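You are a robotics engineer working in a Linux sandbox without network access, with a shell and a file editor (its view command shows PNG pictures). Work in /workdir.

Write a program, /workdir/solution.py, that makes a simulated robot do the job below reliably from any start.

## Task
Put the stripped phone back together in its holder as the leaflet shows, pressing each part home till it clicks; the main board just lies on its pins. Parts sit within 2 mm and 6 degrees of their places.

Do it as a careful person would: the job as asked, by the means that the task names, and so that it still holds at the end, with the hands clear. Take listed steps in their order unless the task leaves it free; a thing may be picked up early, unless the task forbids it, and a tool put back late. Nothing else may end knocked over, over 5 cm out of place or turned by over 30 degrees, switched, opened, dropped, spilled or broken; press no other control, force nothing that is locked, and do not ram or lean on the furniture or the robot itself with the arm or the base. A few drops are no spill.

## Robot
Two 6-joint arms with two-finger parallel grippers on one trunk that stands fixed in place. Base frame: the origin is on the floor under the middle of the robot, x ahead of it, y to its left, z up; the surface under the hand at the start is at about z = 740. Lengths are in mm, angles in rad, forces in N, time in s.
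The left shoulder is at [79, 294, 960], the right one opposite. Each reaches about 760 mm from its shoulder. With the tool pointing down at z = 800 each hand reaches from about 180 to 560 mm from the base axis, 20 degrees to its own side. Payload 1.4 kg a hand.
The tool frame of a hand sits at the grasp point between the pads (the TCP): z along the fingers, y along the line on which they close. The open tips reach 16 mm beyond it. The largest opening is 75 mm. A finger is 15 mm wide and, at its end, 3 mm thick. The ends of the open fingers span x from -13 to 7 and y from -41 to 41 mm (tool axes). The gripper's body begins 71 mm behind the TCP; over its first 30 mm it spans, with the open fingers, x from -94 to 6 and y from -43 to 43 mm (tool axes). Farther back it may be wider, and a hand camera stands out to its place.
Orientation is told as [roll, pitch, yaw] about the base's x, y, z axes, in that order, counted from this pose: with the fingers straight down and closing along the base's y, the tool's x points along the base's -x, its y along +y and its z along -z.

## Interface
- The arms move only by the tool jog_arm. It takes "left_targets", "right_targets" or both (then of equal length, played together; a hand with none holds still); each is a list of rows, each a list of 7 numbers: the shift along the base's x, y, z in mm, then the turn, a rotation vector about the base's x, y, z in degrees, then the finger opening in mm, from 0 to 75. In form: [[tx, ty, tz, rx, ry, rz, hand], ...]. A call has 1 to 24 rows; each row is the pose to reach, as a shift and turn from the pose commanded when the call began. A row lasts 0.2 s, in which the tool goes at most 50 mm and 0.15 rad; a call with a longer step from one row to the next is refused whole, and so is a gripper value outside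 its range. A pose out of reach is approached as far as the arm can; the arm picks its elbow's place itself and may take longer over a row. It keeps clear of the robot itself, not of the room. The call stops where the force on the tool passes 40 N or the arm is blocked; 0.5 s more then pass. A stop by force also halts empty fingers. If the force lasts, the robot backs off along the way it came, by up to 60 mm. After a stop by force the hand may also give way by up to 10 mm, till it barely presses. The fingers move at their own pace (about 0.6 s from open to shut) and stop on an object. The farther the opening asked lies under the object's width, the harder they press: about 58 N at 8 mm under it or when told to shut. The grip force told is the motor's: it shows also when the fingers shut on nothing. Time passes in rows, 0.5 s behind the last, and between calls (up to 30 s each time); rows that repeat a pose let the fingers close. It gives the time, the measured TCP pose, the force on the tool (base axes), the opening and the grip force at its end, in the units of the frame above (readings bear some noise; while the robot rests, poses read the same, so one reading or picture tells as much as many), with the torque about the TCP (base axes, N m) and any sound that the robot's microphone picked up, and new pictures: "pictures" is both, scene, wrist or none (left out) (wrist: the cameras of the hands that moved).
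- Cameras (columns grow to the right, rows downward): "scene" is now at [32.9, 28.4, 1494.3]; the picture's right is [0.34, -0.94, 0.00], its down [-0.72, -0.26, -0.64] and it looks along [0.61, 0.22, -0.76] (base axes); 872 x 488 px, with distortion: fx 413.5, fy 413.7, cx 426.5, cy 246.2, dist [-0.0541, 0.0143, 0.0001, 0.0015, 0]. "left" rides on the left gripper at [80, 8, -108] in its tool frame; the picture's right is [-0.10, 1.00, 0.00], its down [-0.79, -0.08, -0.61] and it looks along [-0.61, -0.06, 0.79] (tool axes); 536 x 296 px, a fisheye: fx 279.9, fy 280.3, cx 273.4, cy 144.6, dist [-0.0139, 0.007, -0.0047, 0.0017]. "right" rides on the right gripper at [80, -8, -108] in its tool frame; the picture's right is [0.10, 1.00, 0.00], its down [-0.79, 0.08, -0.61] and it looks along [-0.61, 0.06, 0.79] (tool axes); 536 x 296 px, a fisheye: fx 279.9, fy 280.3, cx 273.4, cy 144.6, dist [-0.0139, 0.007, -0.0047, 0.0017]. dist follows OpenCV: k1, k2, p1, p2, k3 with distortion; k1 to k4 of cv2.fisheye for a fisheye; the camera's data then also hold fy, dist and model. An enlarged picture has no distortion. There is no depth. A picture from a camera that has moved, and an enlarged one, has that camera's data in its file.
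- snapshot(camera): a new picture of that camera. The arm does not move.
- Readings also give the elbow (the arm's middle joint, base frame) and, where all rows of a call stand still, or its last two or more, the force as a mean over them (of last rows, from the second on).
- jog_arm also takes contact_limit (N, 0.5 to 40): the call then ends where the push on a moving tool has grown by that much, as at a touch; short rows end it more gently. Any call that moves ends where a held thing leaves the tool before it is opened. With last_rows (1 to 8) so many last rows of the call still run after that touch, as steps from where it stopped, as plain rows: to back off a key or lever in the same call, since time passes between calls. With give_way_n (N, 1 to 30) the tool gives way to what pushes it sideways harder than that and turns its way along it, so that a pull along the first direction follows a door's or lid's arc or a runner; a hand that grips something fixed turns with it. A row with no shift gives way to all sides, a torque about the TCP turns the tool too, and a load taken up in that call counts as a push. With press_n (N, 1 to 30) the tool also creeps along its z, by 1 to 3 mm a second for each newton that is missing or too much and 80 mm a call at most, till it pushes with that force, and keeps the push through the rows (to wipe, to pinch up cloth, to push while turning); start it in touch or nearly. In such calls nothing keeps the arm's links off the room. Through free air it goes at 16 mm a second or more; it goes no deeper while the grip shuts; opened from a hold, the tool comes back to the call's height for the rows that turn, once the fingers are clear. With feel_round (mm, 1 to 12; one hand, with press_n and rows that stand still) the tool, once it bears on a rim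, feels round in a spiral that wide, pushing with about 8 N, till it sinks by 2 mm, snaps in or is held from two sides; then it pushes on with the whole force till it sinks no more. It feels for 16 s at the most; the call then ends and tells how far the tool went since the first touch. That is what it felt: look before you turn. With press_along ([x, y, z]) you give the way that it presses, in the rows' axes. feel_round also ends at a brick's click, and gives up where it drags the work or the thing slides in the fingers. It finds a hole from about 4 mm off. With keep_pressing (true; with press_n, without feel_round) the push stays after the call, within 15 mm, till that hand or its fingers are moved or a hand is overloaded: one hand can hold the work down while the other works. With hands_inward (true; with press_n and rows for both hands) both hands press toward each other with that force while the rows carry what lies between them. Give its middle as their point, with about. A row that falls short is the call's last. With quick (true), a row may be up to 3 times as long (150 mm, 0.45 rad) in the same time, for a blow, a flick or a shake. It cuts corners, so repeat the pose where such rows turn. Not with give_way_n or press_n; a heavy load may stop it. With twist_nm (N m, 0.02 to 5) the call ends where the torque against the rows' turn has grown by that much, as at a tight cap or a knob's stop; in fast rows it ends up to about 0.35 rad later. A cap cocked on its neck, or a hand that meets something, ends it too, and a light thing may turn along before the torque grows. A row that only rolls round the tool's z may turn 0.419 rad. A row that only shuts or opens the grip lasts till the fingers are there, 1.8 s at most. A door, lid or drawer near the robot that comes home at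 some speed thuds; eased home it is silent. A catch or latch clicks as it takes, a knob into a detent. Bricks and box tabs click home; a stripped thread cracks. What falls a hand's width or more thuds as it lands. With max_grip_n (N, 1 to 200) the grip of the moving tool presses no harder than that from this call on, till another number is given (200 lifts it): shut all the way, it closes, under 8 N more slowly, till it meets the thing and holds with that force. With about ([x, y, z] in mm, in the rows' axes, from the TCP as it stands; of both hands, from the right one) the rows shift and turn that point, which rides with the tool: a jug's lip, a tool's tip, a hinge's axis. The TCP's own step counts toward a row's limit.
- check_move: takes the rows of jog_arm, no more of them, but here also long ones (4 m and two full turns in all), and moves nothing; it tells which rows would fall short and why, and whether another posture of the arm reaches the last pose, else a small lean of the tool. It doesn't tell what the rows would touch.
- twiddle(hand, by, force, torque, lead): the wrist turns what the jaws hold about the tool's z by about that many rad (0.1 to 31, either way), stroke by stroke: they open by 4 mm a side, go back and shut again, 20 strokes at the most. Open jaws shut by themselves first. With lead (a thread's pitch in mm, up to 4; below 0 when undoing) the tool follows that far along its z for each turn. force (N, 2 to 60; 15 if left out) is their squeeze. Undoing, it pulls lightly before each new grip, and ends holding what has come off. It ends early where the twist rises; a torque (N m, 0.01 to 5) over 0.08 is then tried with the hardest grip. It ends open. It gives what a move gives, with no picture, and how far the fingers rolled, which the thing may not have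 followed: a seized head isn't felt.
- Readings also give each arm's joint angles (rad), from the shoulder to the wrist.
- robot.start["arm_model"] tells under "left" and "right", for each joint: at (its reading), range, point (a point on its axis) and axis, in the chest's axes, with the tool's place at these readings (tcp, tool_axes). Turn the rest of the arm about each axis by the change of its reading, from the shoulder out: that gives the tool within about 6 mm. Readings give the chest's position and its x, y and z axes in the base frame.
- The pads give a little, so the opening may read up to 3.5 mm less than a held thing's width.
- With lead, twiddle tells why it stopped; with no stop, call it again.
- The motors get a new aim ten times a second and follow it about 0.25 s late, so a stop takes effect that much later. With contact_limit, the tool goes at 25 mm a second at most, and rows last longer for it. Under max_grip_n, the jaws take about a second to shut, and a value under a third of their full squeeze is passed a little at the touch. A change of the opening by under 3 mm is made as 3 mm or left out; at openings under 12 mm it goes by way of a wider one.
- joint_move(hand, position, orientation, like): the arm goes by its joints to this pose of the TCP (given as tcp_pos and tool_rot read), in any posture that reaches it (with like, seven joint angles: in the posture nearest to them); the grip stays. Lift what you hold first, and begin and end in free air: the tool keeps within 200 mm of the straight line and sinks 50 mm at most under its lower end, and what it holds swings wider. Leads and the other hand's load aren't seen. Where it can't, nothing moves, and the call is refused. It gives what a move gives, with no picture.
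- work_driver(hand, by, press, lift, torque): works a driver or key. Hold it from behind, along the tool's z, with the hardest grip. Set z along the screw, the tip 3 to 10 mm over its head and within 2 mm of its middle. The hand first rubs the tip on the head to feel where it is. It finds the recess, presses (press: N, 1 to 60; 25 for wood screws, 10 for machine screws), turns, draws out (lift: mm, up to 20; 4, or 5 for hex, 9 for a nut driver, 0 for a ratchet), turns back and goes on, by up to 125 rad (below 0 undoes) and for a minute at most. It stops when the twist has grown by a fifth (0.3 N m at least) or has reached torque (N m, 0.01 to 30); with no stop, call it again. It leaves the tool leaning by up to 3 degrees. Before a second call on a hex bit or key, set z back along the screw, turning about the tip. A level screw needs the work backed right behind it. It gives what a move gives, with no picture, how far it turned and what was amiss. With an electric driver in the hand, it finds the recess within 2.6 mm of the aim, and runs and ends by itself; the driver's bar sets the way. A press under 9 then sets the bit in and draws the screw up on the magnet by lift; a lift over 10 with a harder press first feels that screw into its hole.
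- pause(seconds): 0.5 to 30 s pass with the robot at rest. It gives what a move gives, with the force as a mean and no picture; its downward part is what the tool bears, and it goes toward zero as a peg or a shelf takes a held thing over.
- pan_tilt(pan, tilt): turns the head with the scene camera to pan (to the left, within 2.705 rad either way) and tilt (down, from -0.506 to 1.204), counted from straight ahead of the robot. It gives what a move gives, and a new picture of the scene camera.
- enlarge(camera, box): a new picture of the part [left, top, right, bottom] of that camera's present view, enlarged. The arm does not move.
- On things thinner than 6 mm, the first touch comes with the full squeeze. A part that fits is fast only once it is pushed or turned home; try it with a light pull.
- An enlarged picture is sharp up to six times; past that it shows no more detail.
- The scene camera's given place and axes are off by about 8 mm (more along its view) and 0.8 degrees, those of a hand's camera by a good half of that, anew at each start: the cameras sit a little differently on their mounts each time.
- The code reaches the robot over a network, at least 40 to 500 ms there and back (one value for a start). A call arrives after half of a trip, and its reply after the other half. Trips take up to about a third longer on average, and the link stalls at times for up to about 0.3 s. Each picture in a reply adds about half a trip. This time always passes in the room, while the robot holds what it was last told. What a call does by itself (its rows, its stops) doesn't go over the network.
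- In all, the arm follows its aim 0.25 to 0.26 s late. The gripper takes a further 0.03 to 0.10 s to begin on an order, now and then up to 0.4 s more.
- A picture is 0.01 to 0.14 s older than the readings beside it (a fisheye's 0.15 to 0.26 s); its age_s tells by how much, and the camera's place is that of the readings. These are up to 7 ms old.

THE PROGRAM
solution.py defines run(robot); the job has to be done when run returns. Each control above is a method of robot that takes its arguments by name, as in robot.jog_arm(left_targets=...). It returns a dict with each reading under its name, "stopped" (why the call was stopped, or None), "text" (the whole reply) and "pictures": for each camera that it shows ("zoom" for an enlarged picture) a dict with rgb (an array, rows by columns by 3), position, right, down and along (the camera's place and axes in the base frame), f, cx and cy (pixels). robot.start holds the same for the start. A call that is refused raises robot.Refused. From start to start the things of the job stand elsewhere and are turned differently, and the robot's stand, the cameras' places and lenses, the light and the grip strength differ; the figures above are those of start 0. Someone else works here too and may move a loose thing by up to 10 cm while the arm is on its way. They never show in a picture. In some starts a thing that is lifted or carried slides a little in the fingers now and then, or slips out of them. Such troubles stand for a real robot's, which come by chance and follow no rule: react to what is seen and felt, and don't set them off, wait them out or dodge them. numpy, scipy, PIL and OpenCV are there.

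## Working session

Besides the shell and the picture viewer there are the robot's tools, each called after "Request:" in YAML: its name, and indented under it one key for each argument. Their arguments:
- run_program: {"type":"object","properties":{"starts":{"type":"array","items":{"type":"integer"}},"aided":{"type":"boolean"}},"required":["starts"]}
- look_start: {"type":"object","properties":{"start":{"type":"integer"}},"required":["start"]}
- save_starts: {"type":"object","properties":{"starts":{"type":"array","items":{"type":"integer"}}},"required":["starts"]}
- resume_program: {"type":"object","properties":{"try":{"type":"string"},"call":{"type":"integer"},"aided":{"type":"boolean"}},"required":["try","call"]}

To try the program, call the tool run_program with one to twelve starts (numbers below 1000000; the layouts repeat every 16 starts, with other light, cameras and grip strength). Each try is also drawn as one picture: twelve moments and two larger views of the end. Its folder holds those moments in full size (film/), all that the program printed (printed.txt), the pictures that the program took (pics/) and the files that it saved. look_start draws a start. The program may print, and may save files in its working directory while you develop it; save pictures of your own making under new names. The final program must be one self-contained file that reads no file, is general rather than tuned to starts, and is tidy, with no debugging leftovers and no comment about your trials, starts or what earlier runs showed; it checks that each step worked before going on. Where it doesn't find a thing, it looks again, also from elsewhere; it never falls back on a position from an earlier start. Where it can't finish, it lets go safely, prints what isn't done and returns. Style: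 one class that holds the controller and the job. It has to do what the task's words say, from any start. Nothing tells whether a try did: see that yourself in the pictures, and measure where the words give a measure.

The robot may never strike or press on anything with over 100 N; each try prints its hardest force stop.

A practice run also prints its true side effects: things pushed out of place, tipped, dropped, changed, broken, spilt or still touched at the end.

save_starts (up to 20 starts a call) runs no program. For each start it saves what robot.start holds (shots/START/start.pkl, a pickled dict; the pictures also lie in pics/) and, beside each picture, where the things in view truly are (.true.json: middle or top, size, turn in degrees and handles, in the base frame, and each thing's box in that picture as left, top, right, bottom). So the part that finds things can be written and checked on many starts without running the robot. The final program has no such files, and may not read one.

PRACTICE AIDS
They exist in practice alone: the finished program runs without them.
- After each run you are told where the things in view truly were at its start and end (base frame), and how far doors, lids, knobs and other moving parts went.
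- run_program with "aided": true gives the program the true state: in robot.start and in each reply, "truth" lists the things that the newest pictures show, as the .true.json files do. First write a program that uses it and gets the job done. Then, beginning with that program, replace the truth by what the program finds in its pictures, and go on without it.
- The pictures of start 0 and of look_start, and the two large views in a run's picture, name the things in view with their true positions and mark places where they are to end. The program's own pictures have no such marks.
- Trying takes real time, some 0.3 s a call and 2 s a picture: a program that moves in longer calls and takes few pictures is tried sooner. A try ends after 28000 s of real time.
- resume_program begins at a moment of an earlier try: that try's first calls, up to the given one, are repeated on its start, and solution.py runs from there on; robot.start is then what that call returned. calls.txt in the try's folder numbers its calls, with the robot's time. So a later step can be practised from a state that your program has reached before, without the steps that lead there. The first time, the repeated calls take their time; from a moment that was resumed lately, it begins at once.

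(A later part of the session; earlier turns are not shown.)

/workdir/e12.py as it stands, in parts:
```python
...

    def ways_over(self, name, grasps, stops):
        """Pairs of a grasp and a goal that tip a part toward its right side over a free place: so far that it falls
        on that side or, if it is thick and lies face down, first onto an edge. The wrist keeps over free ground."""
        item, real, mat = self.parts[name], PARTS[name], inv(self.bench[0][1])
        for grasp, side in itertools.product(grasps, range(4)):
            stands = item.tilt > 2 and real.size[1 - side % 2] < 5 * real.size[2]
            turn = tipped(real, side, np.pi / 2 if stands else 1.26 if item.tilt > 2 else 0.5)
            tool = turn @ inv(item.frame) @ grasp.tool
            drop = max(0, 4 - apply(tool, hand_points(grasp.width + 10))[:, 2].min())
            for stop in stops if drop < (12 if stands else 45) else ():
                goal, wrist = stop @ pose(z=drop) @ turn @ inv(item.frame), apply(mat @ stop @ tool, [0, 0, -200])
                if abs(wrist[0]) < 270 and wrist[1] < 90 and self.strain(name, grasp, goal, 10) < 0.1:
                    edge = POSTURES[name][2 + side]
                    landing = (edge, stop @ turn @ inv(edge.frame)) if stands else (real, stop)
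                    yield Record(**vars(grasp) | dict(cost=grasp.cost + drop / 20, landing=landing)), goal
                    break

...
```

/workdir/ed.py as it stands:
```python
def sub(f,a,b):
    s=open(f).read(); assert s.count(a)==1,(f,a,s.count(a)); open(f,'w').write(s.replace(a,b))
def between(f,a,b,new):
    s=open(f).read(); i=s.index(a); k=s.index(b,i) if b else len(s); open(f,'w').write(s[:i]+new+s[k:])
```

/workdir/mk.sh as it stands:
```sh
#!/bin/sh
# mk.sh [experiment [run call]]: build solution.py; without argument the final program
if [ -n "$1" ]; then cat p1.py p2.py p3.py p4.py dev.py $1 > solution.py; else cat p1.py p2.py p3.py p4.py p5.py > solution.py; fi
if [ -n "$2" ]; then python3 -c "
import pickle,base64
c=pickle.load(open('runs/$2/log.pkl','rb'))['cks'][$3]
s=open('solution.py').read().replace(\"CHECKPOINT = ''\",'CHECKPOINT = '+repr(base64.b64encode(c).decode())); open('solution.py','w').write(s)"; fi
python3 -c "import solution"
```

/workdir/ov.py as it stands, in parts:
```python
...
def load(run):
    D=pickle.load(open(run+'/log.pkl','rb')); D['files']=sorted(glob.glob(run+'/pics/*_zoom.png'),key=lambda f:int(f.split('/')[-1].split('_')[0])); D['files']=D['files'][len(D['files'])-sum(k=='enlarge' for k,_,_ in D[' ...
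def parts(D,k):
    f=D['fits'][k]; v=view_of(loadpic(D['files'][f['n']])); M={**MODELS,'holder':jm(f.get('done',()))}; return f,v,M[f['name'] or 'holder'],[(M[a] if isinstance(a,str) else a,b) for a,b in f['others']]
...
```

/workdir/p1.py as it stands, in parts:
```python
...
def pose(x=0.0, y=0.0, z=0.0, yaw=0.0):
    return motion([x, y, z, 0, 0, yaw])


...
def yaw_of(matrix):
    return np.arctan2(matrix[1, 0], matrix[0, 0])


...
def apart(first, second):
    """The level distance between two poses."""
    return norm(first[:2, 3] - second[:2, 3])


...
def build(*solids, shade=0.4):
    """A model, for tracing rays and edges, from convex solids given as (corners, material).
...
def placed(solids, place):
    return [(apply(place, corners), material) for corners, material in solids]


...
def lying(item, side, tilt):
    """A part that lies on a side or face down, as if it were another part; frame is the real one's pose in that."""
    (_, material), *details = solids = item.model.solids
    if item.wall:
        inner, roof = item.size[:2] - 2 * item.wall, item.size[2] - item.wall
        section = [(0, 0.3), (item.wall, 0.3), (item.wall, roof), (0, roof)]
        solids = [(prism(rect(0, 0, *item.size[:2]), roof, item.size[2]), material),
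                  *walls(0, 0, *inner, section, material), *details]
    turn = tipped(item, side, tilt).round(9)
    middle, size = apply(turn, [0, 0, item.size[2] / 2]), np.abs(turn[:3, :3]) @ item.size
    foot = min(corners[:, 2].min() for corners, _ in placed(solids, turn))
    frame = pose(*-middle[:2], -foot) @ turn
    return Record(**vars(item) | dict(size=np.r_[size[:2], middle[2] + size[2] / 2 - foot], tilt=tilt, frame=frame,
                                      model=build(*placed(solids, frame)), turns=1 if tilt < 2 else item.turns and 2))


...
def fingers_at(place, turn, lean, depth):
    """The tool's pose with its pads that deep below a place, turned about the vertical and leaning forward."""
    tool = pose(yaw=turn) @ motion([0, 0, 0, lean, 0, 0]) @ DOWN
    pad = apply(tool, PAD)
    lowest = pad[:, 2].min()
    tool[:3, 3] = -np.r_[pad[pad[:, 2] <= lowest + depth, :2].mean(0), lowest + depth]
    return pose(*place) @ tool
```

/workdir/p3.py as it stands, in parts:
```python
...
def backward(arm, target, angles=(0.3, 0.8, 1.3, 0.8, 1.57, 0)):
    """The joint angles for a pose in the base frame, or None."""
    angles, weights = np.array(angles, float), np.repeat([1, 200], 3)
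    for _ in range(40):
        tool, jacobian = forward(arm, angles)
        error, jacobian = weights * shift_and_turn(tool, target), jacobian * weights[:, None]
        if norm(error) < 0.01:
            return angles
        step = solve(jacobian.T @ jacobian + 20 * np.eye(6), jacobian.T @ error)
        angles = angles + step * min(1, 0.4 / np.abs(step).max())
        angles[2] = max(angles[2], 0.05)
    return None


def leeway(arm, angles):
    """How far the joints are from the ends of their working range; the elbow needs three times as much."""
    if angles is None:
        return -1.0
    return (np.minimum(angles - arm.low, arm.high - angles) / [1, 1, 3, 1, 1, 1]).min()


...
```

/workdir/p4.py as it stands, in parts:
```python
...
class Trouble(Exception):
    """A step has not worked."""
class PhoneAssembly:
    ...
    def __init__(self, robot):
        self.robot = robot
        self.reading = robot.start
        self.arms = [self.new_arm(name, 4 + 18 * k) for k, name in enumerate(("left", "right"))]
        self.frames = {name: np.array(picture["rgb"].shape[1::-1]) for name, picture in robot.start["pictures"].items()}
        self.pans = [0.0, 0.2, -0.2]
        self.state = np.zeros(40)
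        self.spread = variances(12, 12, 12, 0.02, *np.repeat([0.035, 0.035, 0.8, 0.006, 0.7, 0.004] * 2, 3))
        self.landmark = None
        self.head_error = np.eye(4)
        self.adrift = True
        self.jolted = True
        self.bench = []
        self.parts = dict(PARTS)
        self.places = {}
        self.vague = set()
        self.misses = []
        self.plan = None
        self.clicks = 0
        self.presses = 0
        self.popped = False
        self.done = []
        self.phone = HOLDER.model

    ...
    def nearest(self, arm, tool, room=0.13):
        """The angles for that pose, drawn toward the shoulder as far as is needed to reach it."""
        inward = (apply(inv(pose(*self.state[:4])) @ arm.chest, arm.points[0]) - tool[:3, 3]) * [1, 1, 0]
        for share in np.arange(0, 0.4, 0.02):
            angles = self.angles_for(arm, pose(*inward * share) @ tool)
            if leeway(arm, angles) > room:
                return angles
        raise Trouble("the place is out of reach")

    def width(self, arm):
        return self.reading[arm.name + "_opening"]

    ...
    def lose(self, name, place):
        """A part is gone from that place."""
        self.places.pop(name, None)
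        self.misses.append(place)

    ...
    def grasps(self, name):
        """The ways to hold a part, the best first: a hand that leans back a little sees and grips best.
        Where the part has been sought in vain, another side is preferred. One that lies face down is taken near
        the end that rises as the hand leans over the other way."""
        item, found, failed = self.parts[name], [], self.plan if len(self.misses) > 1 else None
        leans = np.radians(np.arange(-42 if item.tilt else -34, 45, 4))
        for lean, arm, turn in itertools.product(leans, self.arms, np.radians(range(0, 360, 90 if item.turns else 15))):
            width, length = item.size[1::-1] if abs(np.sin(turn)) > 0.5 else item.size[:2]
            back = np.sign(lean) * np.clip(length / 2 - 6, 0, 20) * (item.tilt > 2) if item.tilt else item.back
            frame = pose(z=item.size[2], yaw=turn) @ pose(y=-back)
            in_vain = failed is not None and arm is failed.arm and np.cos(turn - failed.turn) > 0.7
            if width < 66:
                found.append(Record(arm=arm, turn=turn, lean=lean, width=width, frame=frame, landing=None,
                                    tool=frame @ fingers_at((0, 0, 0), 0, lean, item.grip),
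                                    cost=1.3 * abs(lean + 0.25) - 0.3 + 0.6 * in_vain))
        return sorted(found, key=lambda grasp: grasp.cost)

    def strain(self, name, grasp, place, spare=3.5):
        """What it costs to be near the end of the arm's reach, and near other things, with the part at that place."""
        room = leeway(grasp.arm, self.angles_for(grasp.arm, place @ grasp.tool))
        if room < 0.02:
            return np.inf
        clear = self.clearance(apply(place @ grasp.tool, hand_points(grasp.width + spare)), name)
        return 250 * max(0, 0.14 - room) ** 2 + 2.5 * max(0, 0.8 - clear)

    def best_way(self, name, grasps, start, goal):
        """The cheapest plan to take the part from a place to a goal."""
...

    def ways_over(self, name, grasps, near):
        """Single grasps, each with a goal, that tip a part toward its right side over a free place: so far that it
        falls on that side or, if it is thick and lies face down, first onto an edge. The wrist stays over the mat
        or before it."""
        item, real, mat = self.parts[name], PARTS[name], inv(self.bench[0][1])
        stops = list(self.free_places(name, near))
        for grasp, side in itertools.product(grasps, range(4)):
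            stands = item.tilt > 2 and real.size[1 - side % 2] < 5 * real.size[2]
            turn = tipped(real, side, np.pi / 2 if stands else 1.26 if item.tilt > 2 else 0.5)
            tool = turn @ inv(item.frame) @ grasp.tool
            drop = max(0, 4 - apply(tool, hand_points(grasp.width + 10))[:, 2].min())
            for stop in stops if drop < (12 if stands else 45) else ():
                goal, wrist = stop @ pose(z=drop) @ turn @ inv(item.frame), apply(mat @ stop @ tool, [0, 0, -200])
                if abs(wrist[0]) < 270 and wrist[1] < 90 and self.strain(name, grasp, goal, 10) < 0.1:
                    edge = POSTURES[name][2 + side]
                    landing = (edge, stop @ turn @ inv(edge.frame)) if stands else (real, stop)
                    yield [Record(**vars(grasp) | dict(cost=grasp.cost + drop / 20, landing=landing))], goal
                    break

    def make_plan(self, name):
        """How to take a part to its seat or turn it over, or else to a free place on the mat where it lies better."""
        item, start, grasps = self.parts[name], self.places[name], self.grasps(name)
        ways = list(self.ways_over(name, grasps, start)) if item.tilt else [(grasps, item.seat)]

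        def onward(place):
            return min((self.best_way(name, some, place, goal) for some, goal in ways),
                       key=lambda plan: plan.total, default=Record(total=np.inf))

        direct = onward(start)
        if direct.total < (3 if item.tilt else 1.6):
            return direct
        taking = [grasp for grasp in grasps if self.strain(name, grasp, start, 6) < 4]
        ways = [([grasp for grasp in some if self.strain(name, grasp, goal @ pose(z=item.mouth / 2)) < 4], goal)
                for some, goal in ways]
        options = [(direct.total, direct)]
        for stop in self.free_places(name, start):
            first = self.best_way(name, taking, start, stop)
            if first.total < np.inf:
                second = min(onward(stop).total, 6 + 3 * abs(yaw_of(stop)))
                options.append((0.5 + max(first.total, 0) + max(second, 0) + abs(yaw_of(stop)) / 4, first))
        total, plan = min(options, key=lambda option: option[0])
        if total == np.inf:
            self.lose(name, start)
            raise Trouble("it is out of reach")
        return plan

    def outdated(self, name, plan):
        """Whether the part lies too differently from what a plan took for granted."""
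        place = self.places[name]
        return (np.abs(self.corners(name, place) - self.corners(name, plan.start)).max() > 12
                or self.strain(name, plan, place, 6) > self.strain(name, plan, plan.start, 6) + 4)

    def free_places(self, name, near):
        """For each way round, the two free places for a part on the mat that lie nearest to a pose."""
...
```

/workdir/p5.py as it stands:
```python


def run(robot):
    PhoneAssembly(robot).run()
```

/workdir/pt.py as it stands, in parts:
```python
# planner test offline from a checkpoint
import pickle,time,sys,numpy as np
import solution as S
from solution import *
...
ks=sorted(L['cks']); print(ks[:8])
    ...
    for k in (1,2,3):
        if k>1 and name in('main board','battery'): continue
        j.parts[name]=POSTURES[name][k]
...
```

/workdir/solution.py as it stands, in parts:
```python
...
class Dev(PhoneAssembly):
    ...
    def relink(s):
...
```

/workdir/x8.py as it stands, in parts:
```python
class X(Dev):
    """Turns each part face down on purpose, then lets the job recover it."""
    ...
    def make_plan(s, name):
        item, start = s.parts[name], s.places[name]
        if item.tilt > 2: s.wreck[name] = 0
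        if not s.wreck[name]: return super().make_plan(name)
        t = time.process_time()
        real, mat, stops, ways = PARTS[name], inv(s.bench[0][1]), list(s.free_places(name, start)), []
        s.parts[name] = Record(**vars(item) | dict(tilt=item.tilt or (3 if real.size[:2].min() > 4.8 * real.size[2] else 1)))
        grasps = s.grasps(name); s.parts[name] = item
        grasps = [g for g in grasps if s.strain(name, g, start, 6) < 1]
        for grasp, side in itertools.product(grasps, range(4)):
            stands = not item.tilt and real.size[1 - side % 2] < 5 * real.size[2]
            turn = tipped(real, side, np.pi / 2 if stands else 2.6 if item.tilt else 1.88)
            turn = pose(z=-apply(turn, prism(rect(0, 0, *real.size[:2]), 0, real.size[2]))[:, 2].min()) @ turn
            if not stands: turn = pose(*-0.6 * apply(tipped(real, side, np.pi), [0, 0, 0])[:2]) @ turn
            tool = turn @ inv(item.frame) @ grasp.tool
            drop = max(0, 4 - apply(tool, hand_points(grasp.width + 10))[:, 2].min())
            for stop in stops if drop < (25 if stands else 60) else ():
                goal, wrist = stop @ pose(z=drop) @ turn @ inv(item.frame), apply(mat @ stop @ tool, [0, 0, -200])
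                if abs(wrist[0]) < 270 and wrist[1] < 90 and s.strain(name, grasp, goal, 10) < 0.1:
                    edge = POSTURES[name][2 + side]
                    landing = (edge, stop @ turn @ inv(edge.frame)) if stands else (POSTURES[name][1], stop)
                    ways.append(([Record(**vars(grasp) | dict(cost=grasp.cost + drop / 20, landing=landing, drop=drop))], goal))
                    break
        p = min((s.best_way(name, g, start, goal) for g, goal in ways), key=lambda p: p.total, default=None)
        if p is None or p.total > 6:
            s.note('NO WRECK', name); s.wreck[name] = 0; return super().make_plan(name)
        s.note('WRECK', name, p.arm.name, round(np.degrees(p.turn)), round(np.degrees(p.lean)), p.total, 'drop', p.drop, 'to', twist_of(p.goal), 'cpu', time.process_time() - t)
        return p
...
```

```bash
cd /workdir; cat > e14.py <<'E'
from ed import *
f='p4.py'
sub('p1.py','''model=build(*placed(solids, frame)), turns=1 if tilt < 2 else item.turns and 2))''','''model=build(*placed(solids, frame)), turns=1 if tilt < 2 else 2 if item.turns else 24))''')
sub(f,'''        leans = np.radians(np.arange(-42 if item.tilt else -34, 45, 4))
''','''        leans = np.radians(range(-42, 45, 12) if item.tilt else range(-34, 45, 4))
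''')
sub(f,'''    def ways_over(self, name, grasps, near):''','''    def ways_over(self, name, grasps, stops):''')
sub(f,'''        stops = list(self.free_places(name, near))
        for grasp, side''','''        for grasp, side''')
between(f,'    def make_plan(','    def outdated(','''    def make_plan(self, name):
        """How to take a part to its seat or turn it over, or else to a free place on the mat where it lies better."""
        item, start, grasps = self.parts[name], self.places[name], self.grasps(name)
        stops, ways = self.free_places(name, start), [(grasps, item.seat)]
        if item.tilt:
            # The hands can lean farthest at the near corners of the mat.
            corners = sorted((self.bench[0][1] @ pose(x, -70) for x in (-160, 160)), key=lambda at: apart(at, start))
            stops = [stop for corner in corners for stop in self.free_places(name, corner)]
            ways = list(self.ways_over(name, grasps, stops))

        def onward(place):
            return min((self.best_way(name, some, place, goal) for some, goal in ways),
                       key=lambda plan: plan.total, default=Record(total=np.inf))

        best = onward(start)
        if best.total < (3 if item.tilt else 1.6):
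            return best
        least, taking = best.total, [grasp for grasp in grasps if self.strain(name, grasp, start, 6) < 4]
        ways = [([grasp for grasp in some if self.strain(name, grasp, goal @ pose(z=item.mouth / 2)) < 4], goal)
                for some, goal in ways]
        for stop in stops:
            first = self.best_way(name, taking, start, stop)
            total = 0.5 + max(first.total, 0) + abs(yaw_of(stop)) / 4
            if total < least:
                total += np.clip(onward(stop).total, 0, 6 + 3 * abs(yaw_of(stop)))
            if total < least:
                least, best = total, first
        if least == np.inf:
            self.lose(name, start)
            raise Trouble("it is out of reach")
        return best

''')
sub('p3.py','''    for _ in range(40):
''','''    misses = []
    for _ in range(40):
''')
sub('p3.py','''            return angles
        step =''','''            return angles
        misses.append(norm(error))
        if len(misses) > 8 and misses[-1] > 0.9 * misses[-4]:
            break
        step =''')
E
cp p3.py p3_v10.py; python3 e14.py; sed -i 's/list(s.free_places(name, start)), \[\]/[q for x in (160, -160) for q in s.free_places(name, pose(x, -70))], []/' x8.py; ./mk.sh x8.py
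cat > ikt.py <<'E'
import pickle,time,numpy as np
import solution as S, solution_v10 as O
from solution import *
L=pickle.load(open('runs/039_start96/log.pkl','rb'))
ks=sorted(L['cks'])
j=S.X.__new__(S.X); j.__dict__.update(pickle.loads(L['cks'][ks[3]])); j.relink()
rng=np.random.default_rng(0); ta=tb=0; bad=[]; n=0
for k in range(3000):
    arm=j.arms[k%2]; T=pose(*j.state[:4])@fingers_at((rng.uniform(-240,240),rng.uniform(-100,100),rng.uniform(-30,60)),rng.uniform(-2.4,2.4),rng.uniform(-1,1.2),3)
    t=time.time(); a=S.backward(arm,T); ta+=time.time()-t; t=time.time(); b=O.backward(arm,T); tb+=time.time()-t
    n+=leeway(arm,b)>-0.06
    if (a is None)!=(b is None) and leeway(arm,b)>-0.1: bad.append((round(leeway(arm,b),2),b.round(2)))
print(ta,tb,n,len(bad),bad[:20])
E
python3 ikt.py; sed -i "s/if k>1 and name in('main board','battery'): continue/if k>1 and name not in('shield','back cover'): continue/" pt.py;  time python3 pt.py 2>&1 | cut -c1-200
```

```text
6.119802236557007 18.256391763687134 745 1 [(np.float64(-0.04), array([-0.15,  1.15,  0.98,  0.71,  0.78,  1.98]))]
[0, 2, 8, 20, 34, 46, 66, 75]
[] ['back cover', 'charging port', 'earpiece', 'loudspeaker', 'main board', 'motor', 'battery', 'camera', 'shield']
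[0 44s] WRECK earpiece right 0 42 1.70 drop 14.54 to [155.2 -82.8 -10.5 -52.4 -90.7 90.7] cpu 0.42
[0 44s] PLAN earpiece right 270 -42 0.43 posture 1 LANDS 3 from [150.0 -30.0 -30.5 0.0 0.0 0.0] to [175.0 -74.5 -19.2 15.7 -89.0 15.7] cpu 0.82
[0 44s] PLAN earpiece right 90 42 1.28 posture 1 LANDS 3 from [150.0 -30.0 -30.5 -0.0 -0.0 -134.2] to [172.3 -69.7 -14.5 31.3 -86.0 31.3] cpu 0.83
[0 44s] WRECK camera left 0 42 1.58 drop 12.04 to [-134.9 -86.1 -10.5 -37.9 104.1 -104.1] cpu 0.47
[0 44s] PLAN camera left 90 42 1.38 posture 1 LANDS 3 from [-150.0 -10.0 -30.5 0.0 0.0 180.0] to [-152.6 -69.5 -13.5 104.1 -37.9 104.1] cpu 1.11
[0 44s] PLAN camera left 0 42 2.20 posture 1 LANDS 4 from [-150.0 -10.0 -30.5 0.0 0.0 45.8] to [-149.9 -68.2 -12.5 -37.9 104.1 -104.1] cpu 1.25
[0 44s] WRECK charging port right 90 42 1.58 drop 12.04 to [153.9 -85.1 -10.5 31.3 -86.0 31.3] cpu 0.47
[0 44s] PLAN charging port right 270 -42 0.68 posture 1 LANDS 3 from [150.0 -30.0 -30.5 0.0 0.0 0.0] to [173.4 -75.1 -17.2 15.7 -89.0 15.7] cpu 1.17
[0 44s] PLAN charging port right 90 42 1.48 posture 1 LANDS 3 from [150.0 -30.0 -30.5 -0.0 -0.0 -134.2] to [170.9 -70.9 -12.5 31.3 -86.0 31.3] cpu 1.18
[0 44s] WRECK motor left 90 -42 0.79 drop 9.29 to [154.4 -82.1 -15.2 116.4 20.5 -116.4] cpu 2.17
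[0 44s] PLAN motor left 90 -6 -0.04 posture 1  from [-150.0 -10.0 -30.5 0.0 0.0 165.0] to [-140.0 -80.0 -30.5 0.0 0.0 0.0] cpu 20.35
[0 44s] PLAN motor left 0 -42 10.72 posture 1 LANDS 2 from [-150.0 -10.0 -30.5 -0.0 -0.0 -134.2] to [-132.2 -30.7 -15.2 86.0 -31.3 -31.3] cpu 1.07
[0 44s] WRECK loudspeaker right 270 -42 0.74 drop 8.29 to [154.6 -84.5 -15.2 31.3 -86.0 31.3] cpu 0.64
[0 44s] PLAN loudspeaker right 90 -42 0.81 posture 1 LANDS 5 from [150.0 -30.0 -30.5 0.0 0.0 180.0] to [172.3 -75.5 -16.2 116.4 20.5 -116.4] cpu 0.82
[0 44s] PLAN loudspeaker right 0 42 1.43 posture 1 LANDS 4 from [150.0 -30.0 -30.5 0.0 0.0 45.8] to [172.7 -72.7 -13.0 -52.4 -90.7 90.7] cpu 0.83
[0 44s] WRECK main board left 90 -42 1.18 drop 16.99 to [157.6 -80.9 9.8 134.5 23.7 -98.2] cpu 1.21
[0 44s] PLAN main board left 90 6 1.08 posture 1  from [-150.0 -10.0 -30.5 0.0 0.0 0.0] to [-120.0 -80.0 -30.5 0.0 0.0 -40.0] cpu 4.82
[0 44s] PLAN main board left 0 6 4.06 posture 1  from [-150.0 -10.0 -30.5 0.0 0.0 45.8] to [-120.0 -80.0 -30.5 0.0 0.0 -40.0] cpu 5.91
[0 44s] WRECK shield left 0 42 1.53 drop 11.05 to [-134.2 -86.9 -10.4 -37.9 104.1 -104.1] cpu 0.63
[0 44s] PLAN shield left 90 6 1.92 posture 1  from [-150.0 -10.0 -30.5 0.0 0.0 0.0] to [-140.0 -80.0 -30.5 -0.0 -0.0 -120.0] cpu 5.82
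[0 44s] PLAN shield left 0 42 2.73 posture 1 LANDS 4 from [-150.0 -10.0 -30.5 0.0 0.0 45.8] to [-148.4 -70.0 -13.4 -37.9 104.1 -104.1] cpu 1.11
[0 44s] PLAN shield left 90 -6 0.11 posture 2 LANDS 0 from [-150.0 -10.0 -30.5 0.0 0.0 0.0] to [-113.6 -72.4 -24.4 58.7 -21.4 -36.0] cpu 2.97
[0 44s] PLAN shield left 270 18 0.65 posture 2 LANDS 0 from [-150.0 -10.0 -30.5 0.0 0.0 45.8] to [-136.6 -30.6 -24.4 60.7 -10.7 -18.0] cpu 2.89
[0 44s] PLAN shield left 90 -18 -0.22 posture 3 LANDS 0 from [-150.0 -10.0 -30.5 0.0 0.0 0.0] to [-127.8 -69.7 -28.7 73.1 26.6 -123.3] cpu 2.74
[0 44s] PLAN shield left 0 6 0.17 posture 3 LANDS 0 from [-150.0 -10.0 -30.5 0.0 0.0 45.8] to [-132.0 -26.2 -28.7 63.2 36.5 -106.5] cpu 2.65
[0 44s] WRECK battery right 270 -42 1.46 drop 22.59 to [158.2 -81.5 15.2 37.4 -102.7 27.3] cpu 1.55
[0 44s] PLAN battery right 90 42 2.08 posture 1 LANDS 0 from [150.0 -30.0 -30.5 0.0 0.0 0.0] to [176.8 -65.9 14.7 37.4 -102.8 27.3] cpu 2.36
[0 44s] PLAN battery right 90 42 2.08 posture 1 LANDS 0 from [150.0 -30.0 -30.5 -0.0 -0.0 -134.2] to [176.8 -65.9 14.7 37.4 -102.8 27.3] cpu 2.54
[0 44s] NO WRECK back cover
[0 44s] PLAN back cover left 0 30 0.71 posture 0  from [-190.0 47.5 -30.5 -0.0 -0.0 -0.0] to [0.0 0.0 0.0 0.0 0.0 0.0] cpu 0.21
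[0 44s] PLAN back cover left 0 18 0.43 posture 1  from [-170.0 30.0 -30.5 0.0 0.0 0.0] to [-200.0 -20.0 -30.5 0.0 0.0 -80.0] cpu 7.01
[0 44s] PLAN back cover left 0 -30 1.19 posture 1 LANDS 0 from [-170.0 30.0 -30.5 -0.0 -0.0 -134.2] to [-214.7 61.3 37.5 102.8 37.4 27.3] cpu 4.22
[0 44s] PLAN back cover left 90 -42 0.38 posture 2 LANDS 0 from [-170.0 30.0 -30.5 0.0 0.0 0.0] to [217.5 -46.8 -26.1 55.4 -32.0 -54.0] cpu 4.80
[0 44s] PLAN back cover left 270 30 0.71 posture 2 LANDS 0 from [-170.0 30.0 -30.5 0.0 0.0 45.8] to [-160.0 86.4 -26.1 61.4 0.0 0.0] cpu 4.92
[0 44s] PLAN back cover left 0 18 0.43 posture 3 LANDS 0 from [-170.0 30.0 -30.5 0.0 0.0 0.0] to [-205.5 10.9 -26.1 42.5 50.7 -71.7] cpu 3.45
[0 44s] PLAN back cover left 0 30 0.71 posture 3 LANDS 0 from [-170.0 30.0 -30.5 0.0 0.0 45.8] to [-235.7 7.2 -26.1 32.0 55.4 -54.0] cpu 3.27
real	1m41.962s
user	1m36.487s
sys	0m5.241s
```

```bash
cd /workdir; python3 - <<'E'
from ed import *
sub('p1.py','''turns=1 if tilt < 2 else 2 if item.turns else 24))''','''turns=1 if tilt < 2 else item.turns and 2))''')
E
./mk.sh x8.py
```

```text
(no output)
```

Request:
run_program:
  starts: [0,8,13,14]
  aided: true

```text
start 0: the program ran to its end; ended at 4000 s after 2244 calls; force stops 1, the hardest at 40 N; side effects: none; picture: runs/041_start0/film.png
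truly, at the start (base frame, mm): main board middle [464.0, 155.0, 756.0], turned -80.0 degrees; processor shield middle [535.0, 80.0, 756.0], turned -58.0 degrees; camera unit middle [595.0, 80.0, 758.0], turned -108.0 degrees; earpiece unit middle [600.0, -130.0, 757.0], turned -78.0 degrees; charging port unit middle [540.0, -133.0, 757.0], turned -160.0 degrees; loudspeaker unit middle [480.0, -130.0, 757.0], turned -65.0 degrees; vibration motor middle [475.0, 80.0, 757.0], turned -90.0 degrees; slim battery middle [560.0, -210.0, 757.0], turned -106.0 degrees; back cover middle [578.0, 165.0, 751.0], turned -90.0 degrees; clamped phone frame middle [530.0, -25.0, 765.0], turned -90.0 degrees; beige job board middle [530.0, -25.0, 748.0], turned -90.0 degrees
truly, at the end (base frame, mm): main board middle [470.0, -250.0, 748.0], turned -81.0 degrees; processor shield middle [556.0, -23.0, 781.0], turned -90.0 degrees; camera unit middle [583.0, -10.0, 781.0], turned -90.0 degrees; earpiece unit middle [586.0, -38.0, 780.0], turned -90.0 degrees; charging port unit middle [480.0, -26.0, 780.0], turned -89.0 degrees; loudspeaker unit middle [481.0, -43.0, 780.0], turned -89.0 degrees; vibration motor middle [480.0, -8.0, 780.0], turned -54.0 degrees; slim battery middle [519.0, -26.0, 781.0], turned -90.0 degrees; back cover middle [532.0, -26.0, 782.0], turned -90.0 degrees
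The phone is back together.
calls 2244 zooms 228 sim 4000.1 real 5077 cpu 850

start 8: the program ran to its end; ended at 4736 s after 2112 calls; force stops 2, the hardest at 40 N; side effects: none; picture: runs/041_start8/film.png
truly, at the start (base frame, mm): main board middle [464.0, 155.0, 756.0], turned -80.0 degrees; processor shield middle [535.0, 80.0, 756.0], turned -58.0 degrees; camera unit middle [595.0, 80.0, 758.0], turned -108.0 degrees; earpiece unit middle [600.0, -130.0, 757.0], turned -78.0 degrees; charging port unit middle [540.0, -133.0, 757.0], turned -160.0 degrees; loudspeaker unit middle [480.0, -130.0, 757.0], turned -65.0 degrees; vibration motor middle [475.0, 80.0, 757.0], turned -90.0 degrees; slim battery middle [560.0, -210.0, 757.0], turned -106.0 degrees; back cover middle [566.0, 185.0, 751.0], turned 12.0 degrees; clamped phone frame middle [530.0, -25.0, 765.0], turned -90.0 degrees; beige job board middle [530.0, -25.0, 748.0], turned -90.0 degrees
truly, at the end (base frame, mm): main board middle [520.0, -123.0, 748.0], turned 104.0 degrees; earpiece unit middle [584.0, -38.0, 780.0], turned -90.0 degrees; charging port unit middle [479.0, -25.0, 780.0], turned -90.0 degrees; loudspeaker unit middle [461.0, -190.0, 749.0], turned 99.0 degrees; vibration motor middle [479.0, -7.0, 780.0], turned 175.0 degrees; slim battery middle [518.0, -25.0, 781.0], turned -90.0 degrees; back cover middle [531.0, -25.0, 782.0], turned -90.0 degrees
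The phone is back together.
calls 2112 zooms 340 sim 4735.8 real 5946 cpu 1485

start 13: the program ran to its end; ended at 3288 s after 2089 calls; force stops 1, the hardest at 40 N; side effects: none; picture: runs/041_start13/film.png
truly, at the start (base frame, mm): main board middle [464.0, 155.0, 756.0], turned -80.0 degrees; processor shield middle [535.0, 80.0, 756.0], turned -58.0 degrees; camera unit middle [595.0, 80.0, 758.0], turned -108.0 degrees; earpiece unit middle [600.0, -130.0, 757.0], turned -78.0 degrees; charging port unit middle [540.0, -133.0, 757.0], turned -160.0 degrees; loudspeaker unit middle [480.0, -130.0, 757.0], turned -65.0 degrees; vibration motor middle [475.0, 80.0, 757.0], turned -90.0 degrees; slim battery middle [560.0, -210.0, 757.0], turned -106.0 degrees; back cover middle [572.0, 181.0, 751.0], turned 83.0 degrees; clamped phone frame middle [530.0, -25.0, 765.0], turned -90.0 degrees; beige job board middle [530.0, -25.0, 748.0], turned -90.0 degrees
truly, at the end (base frame, mm): main board middle [563.0, -24.0, 781.0], turned -90.0 degrees; camera unit middle [585.0, -9.0, 781.0], turned -90.0 degrees; earpiece unit middle [588.0, -37.0, 780.0], turned -91.0 degrees; charging port unit middle [482.0, -24.0, 780.0], turned -89.0 degrees; loudspeaker unit middle [483.0, -42.0, 780.0], turned -89.0 degrees; slim battery middle [521.0, -24.0, 781.0], turned -89.0 degrees; back cover middle [535.0, -24.0, 783.0], turned -90.0 degrees
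The phone is back together.
calls 2089 zooms 221 sim 3287.7 real 4440 cpu 495

start 14: the program ran to its end; ended at 4462 s after 2145 calls; force stops 0; side effects: none; picture: runs/041_start14/film.png
truly, at the start (base frame, mm): main board middle [464.0, 105.0, 756.0], turned -80.0 degrees; processor shield middle [535.0, 30.0, 756.0], turned -58.0 degrees; camera unit middle [595.0, 30.0, 758.0], turned -108.0 degrees; earpiece unit middle [600.0, -180.0, 757.0], turned -78.0 degrees; charging port unit middle [540.0, -183.0, 757.0], turned -160.0 degrees; loudspeaker unit middle [480.0, -180.0, 757.0], turned -65.0 degrees; vibration motor middle [475.0, 30.0, 757.0], turned -90.0 degrees; slim battery middle [560.0, -260.0, 757.0], turned -106.0 degrees; back cover middle [547.0, 130.0, 751.0], turned -13.0 degrees; clamped phone frame middle [530.0, -75.0, 765.0], turned -90.0 degrees; beige job board middle [530.0, -75.0, 748.0], turned -90.0 degrees
truly, at the end (base frame, mm): main board middle [561.0, -74.0, 781.0], turned -90.0 degrees; processor shield middle [580.0, -154.0, 748.0], turned 90.0 degrees; camera unit middle [584.0, -59.0, 781.0], turned -89.0 degrees; charging port unit middle [481.0, -74.0, 780.0], turned -90.0 degrees; loudspeaker unit middle [482.0, -92.0, 780.0], turned -90.0 degrees; vibration motor middle [481.0, -57.0, 780.0], turned -68.0 degrees; slim battery middle [520.0, -74.0, 781.0], turned -90.0 degrees; back cover middle [533.0, -74.0, 782.0], turned -90.0 degrees; clamped phone frame middle [533.0, -74.0, 765.0], turned -90.0 degrees
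The phone is back together.
calls 2145 zooms 220 sim 4461.8 real 5372 cpu 710
```

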